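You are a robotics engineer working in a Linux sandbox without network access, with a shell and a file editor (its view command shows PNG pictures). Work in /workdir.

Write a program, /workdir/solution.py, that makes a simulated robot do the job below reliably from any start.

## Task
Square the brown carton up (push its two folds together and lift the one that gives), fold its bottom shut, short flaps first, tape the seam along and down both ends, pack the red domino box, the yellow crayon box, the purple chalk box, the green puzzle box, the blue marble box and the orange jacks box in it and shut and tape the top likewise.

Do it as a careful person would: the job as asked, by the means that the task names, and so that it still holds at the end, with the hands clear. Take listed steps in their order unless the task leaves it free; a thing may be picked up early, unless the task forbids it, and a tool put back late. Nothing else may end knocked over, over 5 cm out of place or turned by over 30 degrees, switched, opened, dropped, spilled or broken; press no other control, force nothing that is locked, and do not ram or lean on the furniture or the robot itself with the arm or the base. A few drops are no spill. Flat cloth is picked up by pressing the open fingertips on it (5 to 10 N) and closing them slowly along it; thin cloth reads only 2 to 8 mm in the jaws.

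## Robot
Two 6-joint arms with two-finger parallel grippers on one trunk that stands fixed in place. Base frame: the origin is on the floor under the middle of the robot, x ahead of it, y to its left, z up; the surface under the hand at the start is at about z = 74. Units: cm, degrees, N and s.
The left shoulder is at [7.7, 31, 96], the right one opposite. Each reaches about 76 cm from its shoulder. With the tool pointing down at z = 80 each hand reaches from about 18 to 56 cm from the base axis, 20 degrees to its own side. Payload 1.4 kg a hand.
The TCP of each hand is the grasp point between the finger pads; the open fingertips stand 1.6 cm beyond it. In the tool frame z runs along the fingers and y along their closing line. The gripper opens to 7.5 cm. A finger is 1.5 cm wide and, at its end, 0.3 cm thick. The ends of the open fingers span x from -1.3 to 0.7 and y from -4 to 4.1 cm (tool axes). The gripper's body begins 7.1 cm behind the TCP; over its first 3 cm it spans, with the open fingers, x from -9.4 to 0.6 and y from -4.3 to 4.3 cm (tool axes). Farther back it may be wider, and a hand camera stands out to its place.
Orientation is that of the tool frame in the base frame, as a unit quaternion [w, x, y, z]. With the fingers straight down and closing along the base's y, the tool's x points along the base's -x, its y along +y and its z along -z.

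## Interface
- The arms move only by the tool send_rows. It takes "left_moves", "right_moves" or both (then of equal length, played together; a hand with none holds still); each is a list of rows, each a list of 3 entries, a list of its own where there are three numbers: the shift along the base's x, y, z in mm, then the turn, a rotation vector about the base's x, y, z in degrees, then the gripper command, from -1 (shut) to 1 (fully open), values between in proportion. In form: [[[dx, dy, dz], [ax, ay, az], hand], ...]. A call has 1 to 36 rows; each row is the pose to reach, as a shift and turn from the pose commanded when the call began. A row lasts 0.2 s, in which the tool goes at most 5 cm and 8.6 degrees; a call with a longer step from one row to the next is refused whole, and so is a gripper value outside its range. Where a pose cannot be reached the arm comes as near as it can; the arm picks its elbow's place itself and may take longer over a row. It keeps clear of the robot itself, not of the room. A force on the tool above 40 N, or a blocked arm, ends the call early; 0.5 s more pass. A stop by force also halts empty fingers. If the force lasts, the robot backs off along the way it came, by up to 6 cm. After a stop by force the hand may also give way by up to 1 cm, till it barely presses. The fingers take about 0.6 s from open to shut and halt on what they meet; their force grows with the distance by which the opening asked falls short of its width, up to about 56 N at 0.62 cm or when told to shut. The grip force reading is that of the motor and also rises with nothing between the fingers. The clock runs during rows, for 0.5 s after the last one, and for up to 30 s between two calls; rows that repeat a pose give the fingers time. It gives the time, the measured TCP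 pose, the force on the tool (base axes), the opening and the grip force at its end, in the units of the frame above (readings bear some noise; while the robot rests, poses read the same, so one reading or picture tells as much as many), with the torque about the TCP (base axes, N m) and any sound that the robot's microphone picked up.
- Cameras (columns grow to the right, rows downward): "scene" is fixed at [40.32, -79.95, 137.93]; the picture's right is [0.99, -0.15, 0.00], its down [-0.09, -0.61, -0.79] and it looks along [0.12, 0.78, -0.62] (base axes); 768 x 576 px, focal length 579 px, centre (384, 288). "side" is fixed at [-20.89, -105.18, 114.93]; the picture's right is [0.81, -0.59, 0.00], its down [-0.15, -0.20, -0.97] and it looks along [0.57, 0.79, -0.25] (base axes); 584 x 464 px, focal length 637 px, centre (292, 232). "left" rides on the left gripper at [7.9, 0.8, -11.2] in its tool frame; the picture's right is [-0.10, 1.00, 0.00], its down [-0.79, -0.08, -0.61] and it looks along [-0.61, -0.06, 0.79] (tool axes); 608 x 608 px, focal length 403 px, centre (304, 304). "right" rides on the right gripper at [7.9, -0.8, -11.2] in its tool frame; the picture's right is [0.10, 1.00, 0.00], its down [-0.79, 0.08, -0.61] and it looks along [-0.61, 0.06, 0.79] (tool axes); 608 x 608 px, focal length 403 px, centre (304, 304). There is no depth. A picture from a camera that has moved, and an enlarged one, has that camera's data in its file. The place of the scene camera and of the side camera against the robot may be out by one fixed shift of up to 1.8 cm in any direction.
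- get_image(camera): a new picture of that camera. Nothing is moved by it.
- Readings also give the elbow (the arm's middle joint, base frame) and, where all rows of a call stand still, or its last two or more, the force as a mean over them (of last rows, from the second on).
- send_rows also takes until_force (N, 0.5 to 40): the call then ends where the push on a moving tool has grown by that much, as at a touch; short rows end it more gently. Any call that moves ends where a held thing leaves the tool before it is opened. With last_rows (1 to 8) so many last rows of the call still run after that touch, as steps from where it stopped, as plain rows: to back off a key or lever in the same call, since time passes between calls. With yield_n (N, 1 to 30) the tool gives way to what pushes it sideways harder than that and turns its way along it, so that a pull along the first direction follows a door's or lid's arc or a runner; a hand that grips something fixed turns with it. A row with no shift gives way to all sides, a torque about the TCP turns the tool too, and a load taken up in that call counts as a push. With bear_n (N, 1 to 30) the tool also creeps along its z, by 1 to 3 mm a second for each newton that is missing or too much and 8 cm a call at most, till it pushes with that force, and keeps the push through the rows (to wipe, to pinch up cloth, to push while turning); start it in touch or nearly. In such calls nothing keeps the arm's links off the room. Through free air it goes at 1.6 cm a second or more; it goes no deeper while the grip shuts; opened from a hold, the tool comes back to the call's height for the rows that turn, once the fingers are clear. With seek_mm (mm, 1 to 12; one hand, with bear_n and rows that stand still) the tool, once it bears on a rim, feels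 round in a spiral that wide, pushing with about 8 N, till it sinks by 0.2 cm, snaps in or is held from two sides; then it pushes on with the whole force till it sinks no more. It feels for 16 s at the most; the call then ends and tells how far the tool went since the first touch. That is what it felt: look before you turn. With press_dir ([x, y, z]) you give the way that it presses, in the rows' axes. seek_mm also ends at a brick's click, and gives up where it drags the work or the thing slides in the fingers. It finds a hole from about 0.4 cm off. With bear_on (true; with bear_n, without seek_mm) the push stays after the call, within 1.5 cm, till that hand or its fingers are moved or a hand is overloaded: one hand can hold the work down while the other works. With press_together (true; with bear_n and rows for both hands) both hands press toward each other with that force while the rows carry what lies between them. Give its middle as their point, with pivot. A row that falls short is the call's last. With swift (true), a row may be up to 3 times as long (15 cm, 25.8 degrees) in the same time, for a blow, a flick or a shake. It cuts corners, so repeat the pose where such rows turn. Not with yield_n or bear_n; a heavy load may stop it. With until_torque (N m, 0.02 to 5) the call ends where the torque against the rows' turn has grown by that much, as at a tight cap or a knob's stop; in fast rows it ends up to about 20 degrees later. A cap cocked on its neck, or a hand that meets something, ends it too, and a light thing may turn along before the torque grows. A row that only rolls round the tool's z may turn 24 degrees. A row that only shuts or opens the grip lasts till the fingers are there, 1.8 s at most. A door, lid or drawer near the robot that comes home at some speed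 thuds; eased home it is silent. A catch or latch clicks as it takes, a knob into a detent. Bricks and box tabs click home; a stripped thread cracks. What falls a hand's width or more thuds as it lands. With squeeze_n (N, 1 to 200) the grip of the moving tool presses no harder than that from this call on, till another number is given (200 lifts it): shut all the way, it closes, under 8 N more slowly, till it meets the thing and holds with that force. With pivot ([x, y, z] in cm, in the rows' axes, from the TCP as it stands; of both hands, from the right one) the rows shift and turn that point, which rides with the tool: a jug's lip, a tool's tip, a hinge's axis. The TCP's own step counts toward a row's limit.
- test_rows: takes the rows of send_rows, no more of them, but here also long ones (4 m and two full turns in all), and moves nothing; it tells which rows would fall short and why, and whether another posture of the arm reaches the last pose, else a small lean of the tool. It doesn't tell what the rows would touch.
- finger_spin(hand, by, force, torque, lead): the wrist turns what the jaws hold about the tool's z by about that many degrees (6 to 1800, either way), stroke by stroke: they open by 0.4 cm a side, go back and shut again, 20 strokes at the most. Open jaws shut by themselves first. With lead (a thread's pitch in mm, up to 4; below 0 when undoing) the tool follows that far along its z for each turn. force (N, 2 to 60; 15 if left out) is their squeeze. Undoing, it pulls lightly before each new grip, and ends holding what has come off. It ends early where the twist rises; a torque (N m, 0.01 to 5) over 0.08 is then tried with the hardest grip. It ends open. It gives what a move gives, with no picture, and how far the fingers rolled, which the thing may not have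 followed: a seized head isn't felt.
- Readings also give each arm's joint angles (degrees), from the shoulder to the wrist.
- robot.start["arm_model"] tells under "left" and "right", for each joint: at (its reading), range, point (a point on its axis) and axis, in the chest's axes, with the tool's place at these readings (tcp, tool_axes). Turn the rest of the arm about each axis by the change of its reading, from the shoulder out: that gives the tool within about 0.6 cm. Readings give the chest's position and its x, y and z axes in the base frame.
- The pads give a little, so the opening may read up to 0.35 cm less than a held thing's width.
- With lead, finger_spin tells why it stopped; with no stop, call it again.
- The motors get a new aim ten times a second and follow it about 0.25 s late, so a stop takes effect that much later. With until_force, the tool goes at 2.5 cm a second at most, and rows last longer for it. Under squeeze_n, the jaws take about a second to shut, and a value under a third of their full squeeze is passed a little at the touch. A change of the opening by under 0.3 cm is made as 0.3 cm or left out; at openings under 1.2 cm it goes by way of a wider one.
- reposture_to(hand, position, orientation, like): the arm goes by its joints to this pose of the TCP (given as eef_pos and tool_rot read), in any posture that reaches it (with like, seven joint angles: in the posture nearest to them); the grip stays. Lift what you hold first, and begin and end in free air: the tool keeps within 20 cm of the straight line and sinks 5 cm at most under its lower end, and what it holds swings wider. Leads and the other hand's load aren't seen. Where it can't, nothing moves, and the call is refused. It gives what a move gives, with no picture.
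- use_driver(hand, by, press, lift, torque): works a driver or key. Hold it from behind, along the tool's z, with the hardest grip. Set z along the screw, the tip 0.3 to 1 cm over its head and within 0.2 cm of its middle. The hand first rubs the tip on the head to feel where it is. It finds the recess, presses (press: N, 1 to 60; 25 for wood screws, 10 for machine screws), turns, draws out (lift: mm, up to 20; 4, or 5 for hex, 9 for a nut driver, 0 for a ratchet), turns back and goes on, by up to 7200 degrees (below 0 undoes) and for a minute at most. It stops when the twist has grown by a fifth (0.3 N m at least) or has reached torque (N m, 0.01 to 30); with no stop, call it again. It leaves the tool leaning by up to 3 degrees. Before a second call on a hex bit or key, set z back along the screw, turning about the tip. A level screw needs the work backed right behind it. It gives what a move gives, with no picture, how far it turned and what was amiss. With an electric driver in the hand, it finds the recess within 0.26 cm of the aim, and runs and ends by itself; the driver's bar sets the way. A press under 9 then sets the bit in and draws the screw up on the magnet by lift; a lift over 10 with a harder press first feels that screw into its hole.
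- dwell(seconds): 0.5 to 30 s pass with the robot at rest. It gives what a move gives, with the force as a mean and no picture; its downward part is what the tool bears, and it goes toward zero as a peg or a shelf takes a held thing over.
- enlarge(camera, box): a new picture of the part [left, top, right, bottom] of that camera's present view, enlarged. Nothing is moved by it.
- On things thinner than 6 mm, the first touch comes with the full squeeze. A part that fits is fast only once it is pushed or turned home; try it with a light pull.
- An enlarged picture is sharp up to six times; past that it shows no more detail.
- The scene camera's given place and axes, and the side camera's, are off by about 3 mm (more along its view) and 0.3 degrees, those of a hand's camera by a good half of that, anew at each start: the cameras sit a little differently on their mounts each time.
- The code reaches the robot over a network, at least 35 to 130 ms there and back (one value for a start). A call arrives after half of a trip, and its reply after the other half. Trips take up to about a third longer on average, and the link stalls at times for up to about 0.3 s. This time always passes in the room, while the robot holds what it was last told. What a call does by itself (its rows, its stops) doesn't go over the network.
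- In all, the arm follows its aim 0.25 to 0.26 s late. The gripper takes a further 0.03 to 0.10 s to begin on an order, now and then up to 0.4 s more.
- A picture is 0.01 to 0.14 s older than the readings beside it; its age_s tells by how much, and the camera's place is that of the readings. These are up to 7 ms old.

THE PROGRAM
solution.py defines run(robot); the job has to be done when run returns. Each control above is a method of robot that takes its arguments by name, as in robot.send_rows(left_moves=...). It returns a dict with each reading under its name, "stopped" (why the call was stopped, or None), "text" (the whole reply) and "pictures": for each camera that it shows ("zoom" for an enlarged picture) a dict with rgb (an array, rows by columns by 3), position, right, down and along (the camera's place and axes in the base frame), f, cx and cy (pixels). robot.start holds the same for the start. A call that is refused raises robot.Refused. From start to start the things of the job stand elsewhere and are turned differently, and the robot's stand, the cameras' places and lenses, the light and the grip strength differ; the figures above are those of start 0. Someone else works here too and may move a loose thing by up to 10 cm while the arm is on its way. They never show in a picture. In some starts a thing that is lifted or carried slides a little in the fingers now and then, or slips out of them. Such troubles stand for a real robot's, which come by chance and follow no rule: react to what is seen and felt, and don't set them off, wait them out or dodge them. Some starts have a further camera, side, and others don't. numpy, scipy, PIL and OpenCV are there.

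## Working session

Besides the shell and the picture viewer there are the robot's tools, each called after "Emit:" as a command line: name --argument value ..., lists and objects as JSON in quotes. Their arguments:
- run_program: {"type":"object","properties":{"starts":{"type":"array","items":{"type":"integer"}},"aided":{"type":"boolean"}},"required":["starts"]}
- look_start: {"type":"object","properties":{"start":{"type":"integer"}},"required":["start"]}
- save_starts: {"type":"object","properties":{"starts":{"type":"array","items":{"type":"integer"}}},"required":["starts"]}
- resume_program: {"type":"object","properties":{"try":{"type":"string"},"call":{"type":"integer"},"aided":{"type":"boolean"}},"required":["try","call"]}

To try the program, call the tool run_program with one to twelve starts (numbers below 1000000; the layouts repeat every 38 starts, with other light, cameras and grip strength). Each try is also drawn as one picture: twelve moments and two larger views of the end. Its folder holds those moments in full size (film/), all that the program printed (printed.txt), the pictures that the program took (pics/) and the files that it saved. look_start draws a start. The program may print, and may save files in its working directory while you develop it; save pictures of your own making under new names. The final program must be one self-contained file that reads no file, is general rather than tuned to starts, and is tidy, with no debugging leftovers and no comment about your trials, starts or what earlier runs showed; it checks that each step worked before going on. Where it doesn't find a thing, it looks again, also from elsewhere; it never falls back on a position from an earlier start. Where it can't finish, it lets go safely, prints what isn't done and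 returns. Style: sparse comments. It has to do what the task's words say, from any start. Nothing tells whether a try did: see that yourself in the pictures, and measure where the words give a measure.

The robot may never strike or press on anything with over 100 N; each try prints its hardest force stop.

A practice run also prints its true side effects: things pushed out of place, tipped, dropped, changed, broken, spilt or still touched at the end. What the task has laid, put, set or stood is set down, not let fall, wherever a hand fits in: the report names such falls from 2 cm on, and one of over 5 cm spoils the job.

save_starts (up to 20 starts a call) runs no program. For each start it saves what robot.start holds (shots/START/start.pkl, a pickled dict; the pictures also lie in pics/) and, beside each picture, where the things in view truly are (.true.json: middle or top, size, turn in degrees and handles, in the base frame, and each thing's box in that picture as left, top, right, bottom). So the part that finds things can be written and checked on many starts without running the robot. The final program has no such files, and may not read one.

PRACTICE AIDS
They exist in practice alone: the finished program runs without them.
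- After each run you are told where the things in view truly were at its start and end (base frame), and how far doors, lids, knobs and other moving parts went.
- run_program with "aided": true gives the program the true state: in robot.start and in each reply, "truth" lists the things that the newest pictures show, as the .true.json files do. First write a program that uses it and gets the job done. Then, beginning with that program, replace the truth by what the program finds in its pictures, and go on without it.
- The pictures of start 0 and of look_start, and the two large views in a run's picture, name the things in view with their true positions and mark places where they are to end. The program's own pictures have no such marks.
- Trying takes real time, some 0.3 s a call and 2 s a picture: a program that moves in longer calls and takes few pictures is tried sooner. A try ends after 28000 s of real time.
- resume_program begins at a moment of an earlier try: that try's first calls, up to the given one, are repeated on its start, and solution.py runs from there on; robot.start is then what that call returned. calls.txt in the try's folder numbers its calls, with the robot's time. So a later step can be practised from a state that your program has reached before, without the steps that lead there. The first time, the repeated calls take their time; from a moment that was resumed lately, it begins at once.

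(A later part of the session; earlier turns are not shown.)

```bash
cd /workdir && grep -v "^  *see\|^   " runs/124_start47/log.txt | cut -c1-200 | head -70; ls runs/124_start47; ls runs/124_start47/pics | wc -l
```

```text
  !! FAIL pack:2569>stow:2861 test drop
  inside red (10, 4.8, 3.4) 159 sh0.93 sc0.27 True [-1.74 -0.84  2.36] tilt 10 (array([ 0.8, -0. ,  0.1]), 0, 3, 0)
  !! STOP find_fallen:2476>fish_out:2521 stopped in row 5 (right hand): the force on the tool passed its limit at 47 N (the readings are from after the stop); the commande
  !! FAIL find_fallen:2476>fish_out:2521 stopped in row 5 (right hand): the force on the tool passed its limit at 47 N (the readings are from
  TOY red [-1.8 -1.5  2.3] -9 3
CHECKPOINT red call 742 t 1115.3 real 140
  !! FAIL pack:2569>stow:2861 test drop
  inside yellow (5.2, 2.2, 9.2) 171 sh0.81 sc0.40 True [-1.1   0.43  7.19] tilt 2 (array([ 0.2, -3. ,  2. ]), 87, 3, 0)
  inside yellow (5.2, 2.2, 9.2) 172 sh0.83 sc0.30 True [-0.97  0.45  7.93] tilt 1 (array([ 0.2, -3.1,  2.7]), 87, 3, 0)
  inside yellow (5.2, 2.2, 9.2) 210 sh0.79 sc0.12 True [-0.81  0.49  5.22] tilt 2 (array([ 0.2, -3.2,  0. ]), 90, 3, 0)
  inside yellow (9.2, 5.2, 2.2) 105 sh1.00 sc0.74 True [-3.96  1.01  5.95] tilt 12 (array([ 0.6, -0.1,  0.7]), 0, 3, 0)
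  TOY yellow [-4.1  0.3  5.2] -10 3
CHECKPOINT yellow call 897 t 1361.4 real 330
  !! FAIL pack:2569>stow:2861 test drop
  inside purple (4.5, 2.6, 8.5) 142 sh0.99 sc0.63 True [7.51 1.15 5.05] tilt 1 (array([ 0.6, -0.2,  0.1]), -89, 90, 0)
  !! FAIL drag:1470>send:744 right hand would fall short: row 10, 11, 12 (row 10: the arm would meet the other arm; short by 0.3 
  !! FAIL drag:1470>send:744 right hand would fall short: row 11, 12 (row 11: the arm would meet the other arm; short by 1.0 cm a
  !! FAIL drag:1470>send:744 right hand would fall short: row 11, 12 (row 11: the arm would meet the other arm; short by 1.0 cm a
  !! FAIL drag:1470>send:744 right hand would fall short: row 11, 12 (row 11: the arm would meet the other arm; short by 0.9 cm a
ABORT Failure('right hand would fall short: row 11, 12 (row 11: the arm would meet the other arm; short by 0.9 cm and 0.0 degrees; no clear posture reaches the last pose from here; it does with the to
  TRUE abort [31.4, -25.7, 78.7] yaw 90.0 tilt 90 wall 90.0 bbf=90 btf=5 fbf=90 rbf=90
calls.txt
film
film.png
joints.pk
log.txt
pics
printed.txt
red.ck
s122_approach_scene.pk
s122_approach_scene.png
s123_approach_left.pk
s123_approach_left.png
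s124_approach_right.pk
s124_approach_right.png
s125_see_carton_scene.pk
s125_see_carton_scene.png
s126_see_carton_left.pk
s126_see_carton_left.png
s127_see_carton_right.pk
s127_see_carton_right.png
s128_take_left.pk
s128_take_left.png
s129_take_right.pk
s129_take_right.png
s130_look_inside_right.pk
s130_look_inside_right.png
s131_see_carton_scene.pk
s131_see_carton_scene.png
s132_see_carton_left.pk
s132_see_carton_left.png
s133_see_inside_right.pk
s133_see_inside_right.png
s134_see_carton_scene.pk
s134_see_carton_scene.png
s135_see_carton_left.pk
s135_see_carton_left.png
s136_see_inside_right.pk
s136_see_inside_right.png
s137_see_carton_scene.pk
s137_see_carton_scene.png
s138_see_carton_left.pk
s138_see_carton_left.png
s139_see_carton_scene.pk
s139_see_carton_scene.png
s140_see_inside_right.pk
s140_see_inside_right.png
s141_see_carton_scene.pk
s141_see_carton_scene.png
s142_see_carton_left.pk
s142_see_carton_left.png
s143_see_carton_scene.pk
s143_see_carton_scene.png
s144_see_carton_scene.pk
s144_see_carton_scene.png
s145_see_carton_left.pk
s145_see_carton_left.png
s146_see_carton_right.pk
s146_see_carton_right.png
s147_take_right.pk
s147_take_right.png
s148_look_inside_right.pk
s148_look_inside_right.png
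s149_see_carton_scene.pk
s149_see_carton_scene.png
s150_see_carton_left.pk
s150_see_carton_left.png
s151_see_carton_scene.pk
s151_see_carton_scene.png
s152_see_inside_right.pk
s152_see_inside_right.png
s153_see_carton_scene.pk
s153_see_carton_scene.png
s154_see_carton_left.pk
s154_see_carton_left.png
s155_see_inside_right.pk
s155_see_inside_right.png
s156_see_carton_scene.pk
s156_see_carton_scene.png
s157_see_carton_left.pk
s157_see_carton_left.png
s158_see_inside_right.pk
s158_see_inside_right.png
s159_see_carton_scene.pk
s159_see_carton_scene.png
s160_see_carton_left.pk
s160_see_carton_left.png
s161_see_carton_scene.pk
s161_see_carton_scene.png
s162_see_inside_right.pk
s162_see_inside_right.png
s163_see_carton_scene.pk
s163_see_carton_scene.png
s164_see_carton_left.pk
s164_see_carton_left.png
s165_see_inside_right.pk
s165_see_inside_right.png
s166_see_carton_scene.pk
s166_see_carton_scene.png
s167_see_carton_left.pk
s167_see_carton_left.png
s168_see_carton_scene.pk
s168_see_carton_scene.png
s169_see_inside_right.pk
s169_see_inside_right.png
s170_see_carton_scene.pk
s170_see_carton_scene.png
s171_see_carton_left.pk
s171_see_carton_left.png
s172_see_carton_scene.pk
s172_see_carton_scene.png
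s173_see_inside_right.pk
s173_see_inside_right.png
s174_see_carton_scene.pk
s174_see_carton_scene.png
s175_see_carton_left.pk
s175_see_carton_left.png
s176_see_inside_right.pk
s176_see_inside_right.png
s177_see_carton_scene.pk
s177_see_carton_scene.png
s178_see_carton_left.pk
s178_see_carton_left.png
s179_see_carton_scene.pk
s179_see_carton_scene.png
s180_see_inside_right.pk
s180_see_inside_right.png
s181_see_carton_scene.pk
s181_see_carton_scene.png
s182_see_carton_left.pk
s182_see_carton_left.png
s183_see_carton_scene.pk
s183_see_carton_scene.png
s184_see_inside_right.pk
s184_see_inside_right.png
s185_see_carton_scene.pk
s185_see_carton_scene.png
s186_see_carton_left.pk
s186_see_carton_left.png
s187_see_inside_right.pk
s187_see_inside_right.png
s188_see_carton_scene.pk
s188_see_carton_scene.png
s189_see_carton_left.pk
s189_see_carton_left.png
s190_see_carton_scene.pk
s190_see_carton_scene.png
s191_see_inside_right.pk
s191_see_inside_right.png
s192_see_carton_scene.pk
s192_see_carton_scene.png
s193_see_carton_left.pk
s193_see_carton_left.png
s194_see_carton_scene.pk
s194_see_carton_scene.png
s195_see_carton_scene.pk
s195_see_carton_scene.png
s196_see_carton_left.pk
s196_see_carton_left.png
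s197_see_carton_right.pk
s197_see_carton_right.png
s198_take_left.pk
s198_take_left.png
s199_take_right.pk
s199_take_right.png
s200_look_inside_right.pk
s200_look_inside_right.png
s201_see_carton_scene.pk
s201_see_carton_scene.png
s202_see_carton_left.pk
s202_see_carton_left.png
s203_see_carton_scene.pk
s203_see_carton_scene.png
s204_see_inside_right.pk
s204_see_inside_right.png
s205_see_carton_scene.pk
s205_see_carton_scene.png
s206_see_carton_left.pk
s206_see_carton_left.png
s207_see_carton_scene.pk
s207_see_carton_scene.png
s208_see_inside_right.pk
s208_see_inside_right.png
s209_see_carton_scene.pk
s209_see_carton_scene.png
s210_see_carton_left.pk
s210_see_carton_left.png
s211_see_carton_scene.pk
s211_see_carton_scene.png
s212_see_inside_right.pk
s212_see_inside_right.png
s213_see_carton_scene.pk
s213_see_carton_scene.png
s214_see_carton_left.pk
s214_see_carton_left.png
s215_see_carton_scene.pk
s215_see_carton_scene.png
s216_see_carton_scene.pk
s216_see_carton_scene.png
s217_see_carton_right.pk
s217_see_carton_right.png
s218_see_carton_scene.pk
s218_see_carton_scene.png
s219_see_carton_right.pk
s219_see_carton_right.png
s220_see_carton_scene.pk
s220_see_carton_scene.png
s221_see_carton_right.pk
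s221_see_carton_right.png
s222_see_carton_scene.pk
s222_see_carton_scene.png
s223_see_carton_right.pk
s223_see_carton_right.png
s224_abort_snap.png
solution.py
trace.txt
yellow.ck
210
```

```bash
cd /workdir && grep -n "fish_out\|see_inside" runs/124_start47/trace.txt | cut -c1-170 | head -40; cat dev/V.py | head -40
```

```text
55:703 see_inside:2485>travel:933 r [ 40.1 -27.8  92.9] e[ 0.1 -0.  -0.2] r1 w0.06
56:709 see_inside:2485>travel:933 r [ 41.3 -22.8  92.1] e[0.  0.2 0.1] r1 w0.06
57:716 see_inside:2485>travel:933 r [ 37.9 -24.2  91.6] e[-0.  -0.1 -0.4] r1 w0.06
58:723 fish_out:2519>jaws:864 r [ 37.8 -24.2  91.6] e[-0.1 -0.1 -0.4] r1 w7.49
59:724 fish_out:2520>travel:933 r [ 39.7 -25.6  95.5] e[-0.   0.1  0.1] r0 w7.49
60:725 find_fallen:2476>fish_out:2521 r [ 39.4 -25.4  89.1] e[-0.1  0.  -0.1] r0 w7.49
61:726 find_fallen:2476>fish_out:2521 r [ 39.6 -25.4  84.4] e[ 0.3 -0.3  1.4] r1 w7.46
62:727 find_fallen:2476>fish_out:2521 r [ 39.1 -25.7  84.4] e[0. 0. 0.] r0 w7.49
93:773 see_inside:2485>travel:933 r [ 39.4 -27.9  93. ] e[ 0. -0. -0.] r0 w0.0
94:779 see_inside:2485>travel:933 r [ 41.5 -22.7  92.2] e[-0.   0.1  0.2] r0 w0.0
95:785 see_inside:2485>travel:933 r [ 38.6 -23.5  91.8] e[-0.1 -0.1 -0.4] r0 w0.0
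96:792 fish_out:2519>jaws:864 r [ 38.5 -23.5  91.8] e[-0.1 -0.1 -0.4] r0 w4.99
97:793 fish_out:2520>travel:933 r [ 39.6 -26.   95.2] e[-0.1 -0.  -0.2] r1 w4.99
98:794 find_fallen:2476>fish_out:2521 r [ 39.5 -25.7  93.2] e[-0.1 -0.  -0. ] r0 w4.99
99:795 find_fallen:2476>fish_out:2521 r [ 39.6 -25.6  91. ] e[ 0.  -0.2  0. ] r1 w4.99
100:796 find_fallen:2476>fish_out:2521 r [ 39.5 -25.3  86.9] e[-0.  -0.1 -0. ] r0 w4.99
101:797 find_fallen:2476>fish_out:2522 r [ 39.6 -25.2  83.9] e[ 0.1 -0.   0. ] r0 w4.99
102:798 fish_out:2524>jaws:864 r [ 39.5 -25.1  83.7] e[-0.   0.  -0.2] r0 w0.0
103:799 fish_out:2529>jaws:864 r [ 39.5 -25.2  83.7] e[-0.   0.  -0.2] r0 w4.99
104:800 find_fallen:2476>fish_out:2530 r [ 39.7 -25.8  95.3] e[ 0.   0.2 -0.2] r1 w4.99
106:802 see_inside:2485>travel:933 r [ 39.7 -27.8  93.1] e[ 0.2 -0.   0.1] r1 w0.0
107:808 see_inside:2485>travel:933 r [ 41.4 -22.7  92.1] e[-0.1  0.1  0.1] r0 w0.0
108:815 see_inside:2485>travel:933 r [ 38.6 -23.3  92.1] e[-0.   0.  -0.1] r0 w0.0
109:822 fish_out:2519>jaws:864 r [ 38.5 -23.3  92. ] e[-0.1  0.  -0.2] r0 w4.96
110:823 fish_out:2520>travel:933 r [ 39.9 -26.1  95.5] e[-0. -0. -0.] r0 w4.96
111:824 find_fallen:2476>fish_out:2521 r [ 39.8 -25.9  93.5] e[-0.1 -0.2 -0.2] r0 w4.96
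112:825 find_fallen:2476>fish_out:2521 r [ 39.7 -25.4  91.8] e[-0.  0. -0.] r0 w4.96
113:826 find_fallen:2476>fish_out:2521 r [ 39.6 -25.3  87.7] e[-0.1 -0.1 -0.1] r0 w4.96
114:827 find_fallen:2476>fish_out:2522 r [ 39.8 -25.2  84.8] e[0.1 0.  0. ] r0 w4.96
115:828 fish_out:2524>jaws:864 r [ 39.6 -25.1  84.6] e[-0.   0.1 -0.2] r0 w0.0
116:829 fish_out:2529>jaws:864 r [ 39.6 -25.1  84.6] e[-0.1  0.1 -0.2] r0 w4.96
117:830 find_fallen:2476>fish_out:2530 r [ 40.  -25.8  95.7] e[0.1 0.2 0.2] r1 w4.96
119:832 see_inside:2485>travel:933 r [ 39.4 -27.9  92.9] e[-0.  -0.2 -0.1] r0 w0.0
120:838 see_inside:2485>travel:933 r [ 41.6 -22.6  92. ] e[-0.   0.2 -0. ] r0 w0.0
121:845 see_inside:2485>travel:933 r [ 38.7 -23.5  92. ] e[ 0.  -0.1 -0.1] r0 w0.0
122:852 fish_out:2519>jaws:864 r [ 38.6 -23.4  92.1] e[-0.  -0.1 -0.1] r0 w4.99
123:853 fish_out:2520>travel:933 r [ 40.1 -26.1  95.9] e[-0.1 -0.   0.2] r0 w4.99
124:854 find_fallen:2476>fish_out:2521 r [ 39.9 -26.1  92.2] e[-0.1 -0.2 -0.3] r1 w4.99
125:855 find_fallen:2476>fish_out:2521 r [ 39.9 -25.7  89.2] e[ 0. -0. -0.] r0 w4.99
126:856 find_fallen:2476>fish_out:2521 r [ 39.8 -25.5  85.3] e[-0. -0.  0.] r0 w4.99
import glob, pickle, json, os, sys, time
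for _f in sorted(glob.glob('/workdir/src2/*.py')): exec(open(_f).read())
np.set_printoptions(precision=2, suppress=True, linewidth=200)
def save(name,im): cv2.imwrite('/workdir/pics/'+name+'.png',np.ascontiguousarray(im[...,::-1]))
def truths(s):
    T={}
    for f in glob.glob(f'/workdir/shots/{s}/pics/*.true.json'):
        d=json.load(open(f)); d=d if isinstance(d,list) else d.get('things',d)
        for t in d: T.setdefault(t['name'],t)
    return T
def flat_true(T):
    ref={'left wall':(-3.5,0),'back wall':(15,0),'right wall':(18.5,0),'front bottom flap':(0,-8.4),'front top flap':(0,8.4),'back bottom flap':(15,-8.4),'back top flap':(15,8.4),'left bottom flap':(-3.5,-8),'left top flap':(-3.5,8),'right bottom flap':(18.5,-8),'right top flap':(18.5,8)}
    A=np.array([v for k,v in ref.items() if 'brown carton '+k in T]); B=np.array([T['brown carton '+k]['centre'][:2] for k in ref if 'brown carton '+k in T])
    a,b=A-A.mean(0),B-B.mean(0); yaw=atand((a[:,0]*b[:,1]-a[:,1]*b[:,0]).sum(),(a*b).sum()); R=rot(Z,yaw)
    return pose((*(B.mean(0)-R[:2,:2]@A.mean(0)),74),R)@pose((7.5,0,0))
class Fake:
    def __init__(self,start): self.start=start
def startbot(s): return Bot(Fake(pickle.load(open(f'/workdir/shots/{s}/start.pkl','rb'))))
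def load(f):
    d=pickle.load(open(f[:-4]+'.pkl','rb')); p=d['pic']; p['rgb']=cv2.imread(f)[...,::-1].copy(); d['T']={t['name']:t for t in d.get('truth') or []}
    return p,d
def loadview(b,f):
    p,d=load(f); b.last=d['last']; v=b.view(f[:-4].split('_')[-1],picture=p); v.truth=d['T']; return v
def draw(v,items,k=1.0,mask=True,crop=None):
    im=cv2.resize((v.rgb*255*(.55+.45*v.free[...,None] if mask else 1)).astype('u1'),None,fx=k,fy=k,interpolation=cv2.INTER_CUBIC); allp=[]
    for sh,T in items:
        p,al,ac,out,_=sh.seen_from(apply(inv(T),v.T[:3,3])); allp.append(v.project(apply(T,p))*k)
        for a,b,o in zip(v.project(apply(T,p-.15*al))*k-.5,v.project(apply(T,p+.15*al))*k-.5,out):
            if np.abs(a).max()<5000 and np.abs(b).max()<5000: cv2.line(im,tuple((a*8).round().astype(int).tolist()),tuple((b*8).round().astype(int).tolist()),(255,0,255) if o else (0,255,0),1,cv2.LINE_AA,3)
    if crop:
        P=np.vstack(allp); lo=np.maximum(P.min(0)-crop,0).astype(int); hi=np.maximum((P.max(0)+crop).astype(int),lo+5); im=im[lo[1]:hi[1],lo[0]:hi[0]]
    return im
def tile(ims,cols,w=None):
    if w: ims=[cv2.resize(i,None,fx=w/max(i.shape[:2]),fy=w/max(i.shape[:2]),interpolation=cv2.INTER_AREA) for i in ims if i.size]
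    H=max(i.shape[0] for i in ims); W=max(i.shape[1] for i in ims); ims=[np.pad(i,((0,H-i.shape[0]),(0,W-i.shape[1]),(0,0))) for i in ims]; ims+=[ims[0]*0]*(-len(ims)%cols)
    return np.vstack([np.hstack(ims[i:i+cols]) for i in range(0,len(ims),cols)])
def calibrated(s):
    b=startbot(s); a,b.scene_error,b.G=pickle.load(open(f'/tmp/cal{s}.pkl','rb'))
    for h in a: b.arm[h].offset,b.arm[h].shift,b.arm[h].mount=a[h]
    return b
```

```bash
cd /workdir && cat src2/b_see.py src2/c_things.py
```

```text
# ---------------------------------------------------------------- models and pictures

# hue and its half range in degrees, least and most saturation
COLOURS = {"card": (37, 10, 0.25, 0.57), "table": (201, 14, 0.12, 0.38), "red": (1, 11, 0.38, 1.1),
           "yellow": (51, 9, 0.54, 1.1), "purple": (264, 24, 0.3, 1.1), "green": (133, 28, 0.3, 1.1),
           "blue": (217, 12, 0.45, 1.1), "orange": (24, 8, 0.47, 1.1), "tape": (33, 8, 0.52, 1.1),
           "white": (0, 999, -1, 0.13)}
SHADED_CARD = (53, 16, 0.14, 0.4, 0.48)
CELLS = np.stack(np.meshgrid(np.arange(10, 95, 0.5), np.arange(-95, 75, 0.5), [TABLE], indexing="ij"), -1)[:, :, 0]


class Prism:
    """An upright convex prism in the frame T."""

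    def __init__(self, outline, low, high, colour, T=np.eye(4)):
        flat, n = np.asarray(outline, float), len(outline)
        side = np.roll(flat, -1, 0) - flat
        normals = np.vstack([np.column_stack([side[:, 1], -side[:, 0], np.zeros(n)]), -Z, Z])
        self.normals = normals / np.linalg.norm(normals, axis=1, keepdims=True) @ T[:3, :3].T
        self.corners = apply(T, np.vstack([np.column_stack([flat, np.full(n, z)]) for z in (low, high)]))
        self.limits = (self.corners @ self.normals.T).max(0)
        self.colour = colour
        self.edges = [e for i in range(n) for e in
                      ((i, (i + 1) % n, i, n), (n + i, n + (i + 1) % n, i, n + 1), (i, n + i, i, (i - 1) % n))]

    def outside(self, pts):
        return (pts @ self.normals.T - self.limits).max(-1)

    def hides(self, pts, eye):
        room, rate = self.limits - 0.02 - pts @ self.normals.T, (eye - pts) @ self.normals.T
        t = room / np.where(np.abs(rate) < 1e-9, 1e-9, rate)
        return np.where(rate < 0, t, 0).max(1, initial=0) < np.where(rate >= 0, t, 1).min(1, initial=1)


def block(xs, ys, zs, colour, T=np.eye(4)):
    (a, b), (c, d) = sorted(xs), sorted(ys)
    return Prism([(a, c), (b, c), (b, d), (a, d)], *sorted(zs), colour, T)


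def disc(centre, radius, zs, colour, T):
    return Prism([(centre[0] + radius * cosd(a), centre[1] + radius * sind(a)) for a in range(0, 360, 15)],
                 *zs, colour, T)


class Shape:
    """A thing made of prisms, with points strewn along its edges."""

    def __init__(self, parts, spacing):
        self.parts, rows, colours = parts, [], []
        for part in parts:
            for i, j, f, g in part.edges:
                a, b = part.corners[i], part.corners[j]
                n = int(np.linalg.norm(b - a) / spacing + 0.5)
                rows += [(a + (b - a) * (k + 0.5) / n, unit(b - a), part.normals[f], part.normals[g])
                         for k in range(n)]
                colours += [part.colour] * n
        rows = np.array(rows)
        p, n1, n2 = rows[:, 0], rows[:, 2], rows[:, 3]
        buried = [np.min([part.outside(p + 0.07 * d) for part in parts], 0) < 0 for d in (n1 - n2, n2 - n1)]
        keep = ~(buried[0] | buried[1])
        self.rows, self.colours = rows[keep], np.array(colours)[keep]
        self.corners = np.vstack([part.corners for part in parts])

    def hides(self, pts, eye):
        return np.any([part.hides(pts, eye) for part in self.parts], 0)

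    def seen_from(self, eye):
        """The edge points in sight, the way across each edge, whether it is on the outline, and its colour."""
        p, along, n1, n2 = self.rows.transpose(1, 0, 2)
        a, b = ((eye - p) * n1).sum(1) > 0, ((eye - p) * n2).sum(1) > 0
        across = np.cross(along, eye - p)
        across /= np.linalg.norm(across, axis=1, keepdims=True) + 1e-9
        across *= np.sign((across * (n1 + n2)).sum(1))[:, None]
        keep = np.where((n1 * n2).sum(1) > 0.9, a ^ b, a | b)
        keep[keep] = ~self.hides(p[keep], eye)
        p, along, across = p[keep], along[keep], across[keep]
        return p, along, across, ~self.hides(p + 0.12 * across, eye), self.colours[keep]

    def clearance(self, pts):
        return np.min([part.outside(pts) for part in self.parts], 0)


class View:
    """A picture, the pose of its camera, and which of its pixels show nothing of the robot."""

    def __init__(self, picture, T):
        self.T, self.f, self.centre = T, picture["f"], vec(picture["cx"], picture["cy"])
        self.rgb = cv2.GaussianBlur(np.asarray(picture["rgb"], np.float32) / 255, (0, 0), 0.7)
        self.free = np.ones(self.rgb.shape[:2], np.float32)

    def cast(self):
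        """The gains that give the table its own colour."""
        pixels = self.project(CELLS[30:120:3, 70:250:3])
        rgb = self.sample(self.rgb, pixels)[self.sample(self.free, pixels) > 0.99] + 0.01
        tint = np.log(rgb / rgb[:, 1:2])[(rgb[:, 2] > rgb[:, 0]) & (rgb[:, 1] > np.maximum(rgb[:, 0], 0.25))]
        if len(tint) < 100:
            return None
        middle = np.median(tint, 0)
        for radius in (0.15, 0.08, 0.05):
            off = np.linalg.norm(tint - middle, axis=1)
            middle = tint[off <= max(radius, np.percentile(off, 20))].mean(0)
        return np.exp(vec(-0.2, 0, 0.08) - middle)

    def develop(self, gains):
        self.rgb = np.clip(self.rgb * np.asarray(gains, np.float32), 0, 1)
        self.lab, self.hsv = (cv2.cvtColor(self.rgb, code) for code in (cv2.COLOR_RGB2Lab, cv2.COLOR_RGB2HSV))
        self.maps = {}

    def shrink(self):
        """Forgets all of the picture but where it shows the table."""
        self.maps = {"table": self.likeness("table")}
        self.rgb = self.lab = self.hsv = None

    def project(self, pts, T=None):
        d = apply(inv(self.T if T is None else T), pts)
        return self.centre + self.f * d[..., :2] / np.maximum(d[..., 2:], 0.5)

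    def on_level(self, pixels, z):
        d = (np.asarray(pixels, float) - self.centre) / self.f
        d = np.concatenate([d, np.ones(d.shape[:-1] + (1,))], -1) @ self.T[:3, :3].T
        return self.T[:3, 3] + d * (z - self.T[2, 3]) / np.minimum(d[..., 2:], -1e-3)

    def cover(self, pts, radius):
        """Marks what a convex body hides: the hull of balls about these points."""
        pts = pts[apply(inv(self.T), pts)[:, 2] > 1.0]
        if len(pts):
            ring = radius * np.array([(cosd(a), sind(a), 0) for a in range(0, 360, 45)]) @ self.T[:3, :3].T
            pixels = self.project(pts[:, None] + ring).reshape(-1, 2)
            cv2.fillConvexPoly(self.free, cv2.convexHull(np.clip(pixels, -2e4, 2e4).astype(np.int32)), 0)

    def likeness(self, colour):
        if colour not in self.maps:
            h, s, v = cv2.split(self.hsv)

            def within(hue, spread, low, high, brightest=2.0):
                return np.minimum.reduce([(spread - np.abs(wrap(h - hue))) / 5, (s - low) / 0.08, (high - s) / 0.08,
                                          (v - 0.08) / 0.06, (brightest - v) / 0.08])

            like = (0.22 - v) / 0.08 if colour == "black" else within(*COLOURS[colour])
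            if colour == "card":
                like = np.maximum(like, within(*SHADED_CARD))
            self.maps[colour] = np.clip(like + 0.5, 0, 1).astype(np.float32)
        return self.maps[colour]

    def sample(self, image, pixels):
        uv = np.clip(pixels - 0.5, -9, 9999).astype(np.float32).reshape(-1, pixels.shape[-2], 2)
        out = np.concatenate([cv2.remap(image, part, None, cv2.INTER_LINEAR)
                              for part in np.array_split(uv, len(uv) // 30000 + 1)])
        return out.reshape(pixels.shape[:-1] + image.shape[2:])

    def agreement(self, shape, T, shifts, blur):
        """For each shift of the shape: how well its edges, taken that coarsely, match, and what share shows."""
        p, _, across, outline, colours = shape.seen_from(apply(inv(T), self.T[:3, 3]))
        inner, outer = (self.project(apply(T, p + s * blur * across) + shifts[:, None]) for s in (-1, 1))
        free = self.sample(self.free, inner) * self.sample(self.free, outer)
        step = ((self.sample(self.lab, inner) - self.sample(self.lab, outer)) ** 2).sum(-1)
        score = 0.6 * (step / (step + 50) - 0.5)
        for colour in set(colours[outline]):
            k, like = outline & (colours == colour), self.likeness(colour)
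            within = self.sample(like, inner[:, k])
            score[:, k] += within * (1 - self.sample(like, outer[:, k])) + 0.5 * within - 0.6
        return (score * free).sum(1) / len(p), free.mean(1)

    def edges(self, shape, T, reach):
        """Pairs the shape's edge points with the picture's edges, up to reach (cm) away from them."""
        p, along, across, outline, colours = shape.seen_from(apply(inv(T), self.T[:3, 3]))
        at = self.project(apply(T, p))
        way = self.project(apply(T, p + 0.1 * along)) - at
        way /= np.linalg.norm(way, axis=1, keepdims=True) + 1e-9
        normal = way[:, ::-1] * (1, -1)
        normal *= np.sign(((self.project(apply(T, p + 0.1 * across)) - at) * normal).sum(1))[:, None]
        span = np.maximum(2.0, reach * self.f / np.linalg.norm(apply(T, p) - self.T[:3, 3], axis=1))[:, None]
        half = int(min(span.max(), 40)) + 2
        t = np.arange(-half, half + 1.0)
        line = at[:, None] + t[:, None] * normal[:, None]
        profile = sum(self.sample(self.lab, line + k * way[:, None]) for k in (-2, 0, 2)) / 3
        slope = np.linalg.norm(np.gradient(profile, axis=1), axis=2)
        peak = (slope > np.roll(slope, 1, 1)) & (slope >= np.roll(slope, -1, 1)) & (np.abs(t) <= span)
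        merit = np.where(peak, slope / (slope + 3) * np.exp(-1.5 * (t / span) ** 2), 0)
        for colour in set(colours[outline]):
            k = outline & (colours == colour)
            own = self.sample(self.likeness(colour), line[k]) * profile[k, :, 0]
            merit[k] *= np.where(np.roll(own, 2, 1) > np.roll(own, -2, 1) + 1, 1, 0.25)
        i, k = np.arange(len(p)), np.clip(merit.argmax(1), 1, 2 * half - 1)
        a, b, c = slope[i, k - 1], slope[i, k], slope[i, k + 1]
        found = at + (t[k] + np.clip((a - c) / (2 * (a - 2 * b + c) - 1e-9), -0.5, 0.5))[:, None] * normal
        clear = (self.sample(self.free, at) > 0.99) & (self.sample(self.free, found) > 0.99)
        good = clear & (merit[i, k] > 0) & (b > 1.0)
        return p[good], found[good], normal[good], int(clear.sum())


def robust_fit(residuals, x, scale, prior=None):
    """Gauss-Newton steps that give little heed to far outliers."""
    for _ in range(4):
        r = residuals(x)
        J = np.column_stack([(residuals(x + d) - r) / 1e-3 for d in 1e-3 * np.eye(len(x))])
        w = 1 / (1 + (r / scale) ** 2) ** 2
        H, g = J.T @ (J * w[:, None]) + 1e-3 * np.eye(len(x)), J.T @ (w * r)
        if prior is not None:
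            H, g = H + np.diag(prior ** -2.0), g + x * prior ** -2.0
        x = x - np.linalg.solve(H, g)
    return x, H


def slid(T, x):
    """The pose after a slide over the table: along x, along y, and a turn about its own origin."""
    return pose(T[:3, 3] + (x[0], x[1], 0), rot(Z, x[2]) @ T[:3, :3])


def floated(T, x):
    return shifted(slid(T, x), x[3] * Z)


class Sighting:
    """A pose of a shape, with the number of its edge points in sight, the share that fits and its doubt in cm."""

    def __init__(self, views, shape, T, reaches=(0.8, 0.5, 0.3, 0.2), move=slid, doubt=(3.0, 3.0, 30.0)):
        x = np.zeros(len(doubt))
        for reach in reaches:
            pairs = [(v, *v.edges(shape, move(T, x), reach)) for v in views]
            scales = [np.linalg.norm(v.T[:3, 3] - T[:3, 3]) / v.f for v in views]

            def misses(x):
                U = move(T, x)
                return np.concatenate([((v.project(apply(U, p)) - at) * n).sum(1) * scale
                                       for (v, p, at, n, _), scale in zip(pairs, scales)])

            x, H = robust_fit(misses, x, reach / 2, np.array(doubt) * 8)
        self.shape, self.T, self.count = shape, move(T, x), sum(pair[4] for pair in pairs)
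        self.share = (np.abs(misses(x)) < 0.2).sum() / max(self.count, 1)
        self.doubt = 0.4 * np.sqrt(np.diag(np.linalg.inv(H[:3, :3]))[:2].sum())
        scores = np.array([v.agreement(shape, self.T, np.zeros((1, 3)), 0.35) for v in views])[..., 0]
        self.score, self.shown = scores[:, 0].sum() / max(scores[:, 1].sum(), 0.3), scores[:, 1].max()
        self.merit, self.evidence = self.score + self.share, self.count * (self.share + self.score / 2 - 0.3)
        found = sum(len(v.edges(shape, self.T, 0.35)[0]) for v in views) / max(self.count, 1)
        self.fair = self.count >= 40 and self.doubt < 0.3 and found + self.score > 0.5
        self.sure = self.fair and self.share > 0.55 and self.score > 0.25


def locate(views, shape, guess, reach, turn):
    """Looks for the shape on the table, up to reach (cm) and turn (degrees) from the guess."""
    radius = np.linalg.norm(shape.corners[:, :2], axis=1).max()
    step, poses = float(np.clip(reach / 3, 0.5, min(2.0, radius / 4))), [guess]
    while True:
        pace = np.degrees(1.3 * step / radius)
        grid = step * np.arange(-int(reach / step + 0.5), int(reach / step + 0.5) + 1)
        shifts = np.array([(x, y, 0) for x in grid for y in grid])
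        ranked = []
        for T in poses:
            for yaw in pace * np.arange(-int(turn / pace + 0.5), int(turn / pace + 0.5) + 1):
                U = slid(T, (0, 0, yaw))
                score = sum(v.agreement(shape, U, shifts, 0.8 * step)[0] for v in views)
                ranked.append((score.max(), shifted(U, shifts[score.argmax()])))
        ranked.sort(key=lambda r: -r[0])
        poses = []
        for score, T in ranked:
            apart = all(gap(T, U)[0] > 1.5 * step or gap(T, U)[1] > 2.5 * pace for U in poses)
            if apart and len(poses) < 3 and score >= ranked[0][0] - 0.3 * abs(ranked[0][0]):
                poses.append(T)
        if step <= 0.7:
            return max((Sighting(views, shape, T) for T in poses), key=lambda s: s.merit)
        step, reach, turn = step / 2, step, pace


def from_above(view, colour, height=0.0):
    """For each cell of a level over the table: whether the view shows it, and how much it is of the colour."""
    pixels = view.project(CELLS + height * Z)
    free = view.sample(view.free, pixels)
    return free, free * view.sample(view.likeness(colour), pixels)


def spots(view, colour, height, size, count):
    """Where patches of a colour, about that many cm across, lie at a height over the table."""
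    heat = ndimage.gaussian_filter(from_above(view, colour, height)[1], 0.7 * size)
    peaks = np.argwhere((heat == ndimage.maximum_filter(heat, int(2 * size))) & (heat > 0.15))
    return [CELLS[i, j] for i, j in sorted(peaks, key=lambda p: -heat[p[0], p[1]])[:count]]


class Tabletop:
    """The table's top: the rectangle along whose rim the views show the table's colour end."""

    def __init__(self, views):
        seen, blue = np.sum([from_above(v, "table") for v in views], 0)
        vote, best = (2 * blue - seen) / np.maximum(seen, 1), (0, None)
        around = np.stack(np.meshgrid(*[np.arange(-73, 73.1, 0.5)] * 2, [0], indexing="ij"), -1)[:, :, 0]
        for yaw in range(-90, 90):
            off = (np.abs(around @ rot(Z, yaw))[..., :2] - TABLE_SIZE / 2).max(-1)
            score = fftconvolve(vote, -off * np.exp(-off ** 2 / 2), "same")
            middle = CELLS[np.unravel_index(score.argmax(), score.shape)]
            best = max(best, (score.max(), pose(middle, rot(Z, yaw))), key=lambda b: b[0])
        expect(best[0] > 300, "the table is not to be seen")
        self.outline = block(*np.outer(TABLE_SIZE, (-0.5, 0.5)), (-1e3, 1e3), "table", best[1])

    def inset(self, pts):
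        """How far inside the table's edge the outermost of the points lies."""
        return -self.outline.outside(np.asarray(pts, float)).max()


# ---------------------------------------------------------------- the things

LONG, WIDE, BOARD, FLAP, HINGE = 11.0, 7.5, 0.35, 7.62, 4.57


def panels(wall, bottom, top, frame):
    """The carton's boards. In the frame, at its middle, x runs along the long walls and y to its top."""
    lean, parts = WIDE * vec(cosd(wall), 0, sind(wall)), []
    folds = [-LONG * X - lean, LONG * X - lean, LONG * X + lean, -LONG * X + lean]
    for i in range(4):
        a, b = folds[i], folds[(i + 1) % 4]
        half, hinge = np.linalg.norm(b - a) / 2, HINGE - BOARD * (i % 2)
        T = frame @ pose((a + b) / 2, np.column_stack([unit(b - a), Y, np.cross(unit(b - a), Y)]))
        parts.append(block((-half, half), (-hinge, hinge), (-BOARD, 0), "card", T))
        for end, angle in ((-1, bottom[i]), (1, top[i])):
            if angle is not None:
                F = T @ pose((0, end * hinge, -BOARD / 2), rot(X, end * angle))
                parts.append(block((0.25 - half, half - 0.25), (0, end * FLAP), (-BOARD / 2, BOARD / 2), "card", F))
    return parts


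OPEN, SHUT = (0, 0, 0, 0), (90, 90, 90, 90)


@lru_cache(maxsize=None)
def carton(roll, wall=90, bottom=OPEN, top=OPEN):
    """The carton on the table, rolled about its length: 0 on a long wall, -90 bottom up, 90 upright."""
    frame = pose(R=rot(X, roll))
    low = min(part.corners[:, 2].min() for part in panels(wall, bottom, top, frame))
    shape = Shape(panels(wall, bottom, top, shifted(frame, -low * Z)), 1.0)
    shape.middle, shape.roll, shape.wall, shape.flaps, shape.limp = -low, roll, wall, (0, 0, 0), max(bottom) < 45
    return shape


TOYS = {"red": (10, 4.8, 3.4), "yellow": (9.2, 5.2, 2.2), "purple": (8.5, 4.5, 2.6),
        "green": (7.5, 5.5, 3.6), "blue": (7, 5, 3.6), "orange": (6.2, 4.4, 3.0)}


@lru_cache(maxsize=None)
def toy(colour, size):
    shape = Shape([block((-size[0] / 2, size[0] / 2), (-size[1] / 2, size[1] / 2), (0, size[2]), colour)], 0.6)
    shape.size = size
    return shape


def toy_sides(colour):
    """The toy lying flat, on its side and on its end."""
    a, b, c = TOYS[colour]
    return [toy(colour, size) for size in ((a, b, c), (a, c, b), (b, c, a))]


ROLLER, HANDLE = vec(10.9, -6.1, 3.2), vec(-8.6, -3.0, 2.3)


def gun_parts(T):
    return [disc((0, 0), 5.4, (0.8, 5.6), "tape", T), disc(ROLLER, 1.2, (0.8, 5.6), "black", T),
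            disc((0, 0), 3.65, (5.5, 5.65), "red", T), block((-18.8, -5.8), (-4.1, -1.9), (1.7, 4.1), "red", T)]


def gun_plate(T):
    return [Prism([(-7.4, -4.2), (10.9, -6.5), (11.5, -5.9), (3.3, 1.3), (-7.4, 1.1)], 0, 0.4, "white", T),
            disc((0, 0), 3.65, (0.7, 0.9), "red", T)]


@lru_cache(maxsize=None)
def tape_gun(roll=0, pitch=0):
    """The tape gun on the table, rolled about its handle; at 0 it lies on its plate."""
    frame = pose(R=rot(Y, -pitch) @ rot(X, roll))
    low = min(part.corners[:, 2].min() for part in gun_parts(frame)[:3]) if roll else 0
    frame = shifted(frame, -apply(frame, 3.2 * Z) * (1, 1, 0) - low * Z)
    shape = Shape(gun_parts(frame) + gun_plate(frame) * (roll != 0), 0.7)
    shape.frame, shape.roll = frame, roll
    return shape


GUN, FALLEN_GUNS = tape_gun(), [tape_gun(-90, 22.4), tape_gun(-90, 31), tape_gun(90, 6), tape_gun(180, 4)]
SIGN = Shape([block((0, 0.4), (-21.1, 21.1), (0, 30.1), "white", pose(R=rot(Y, 30)))], 1.5)
```

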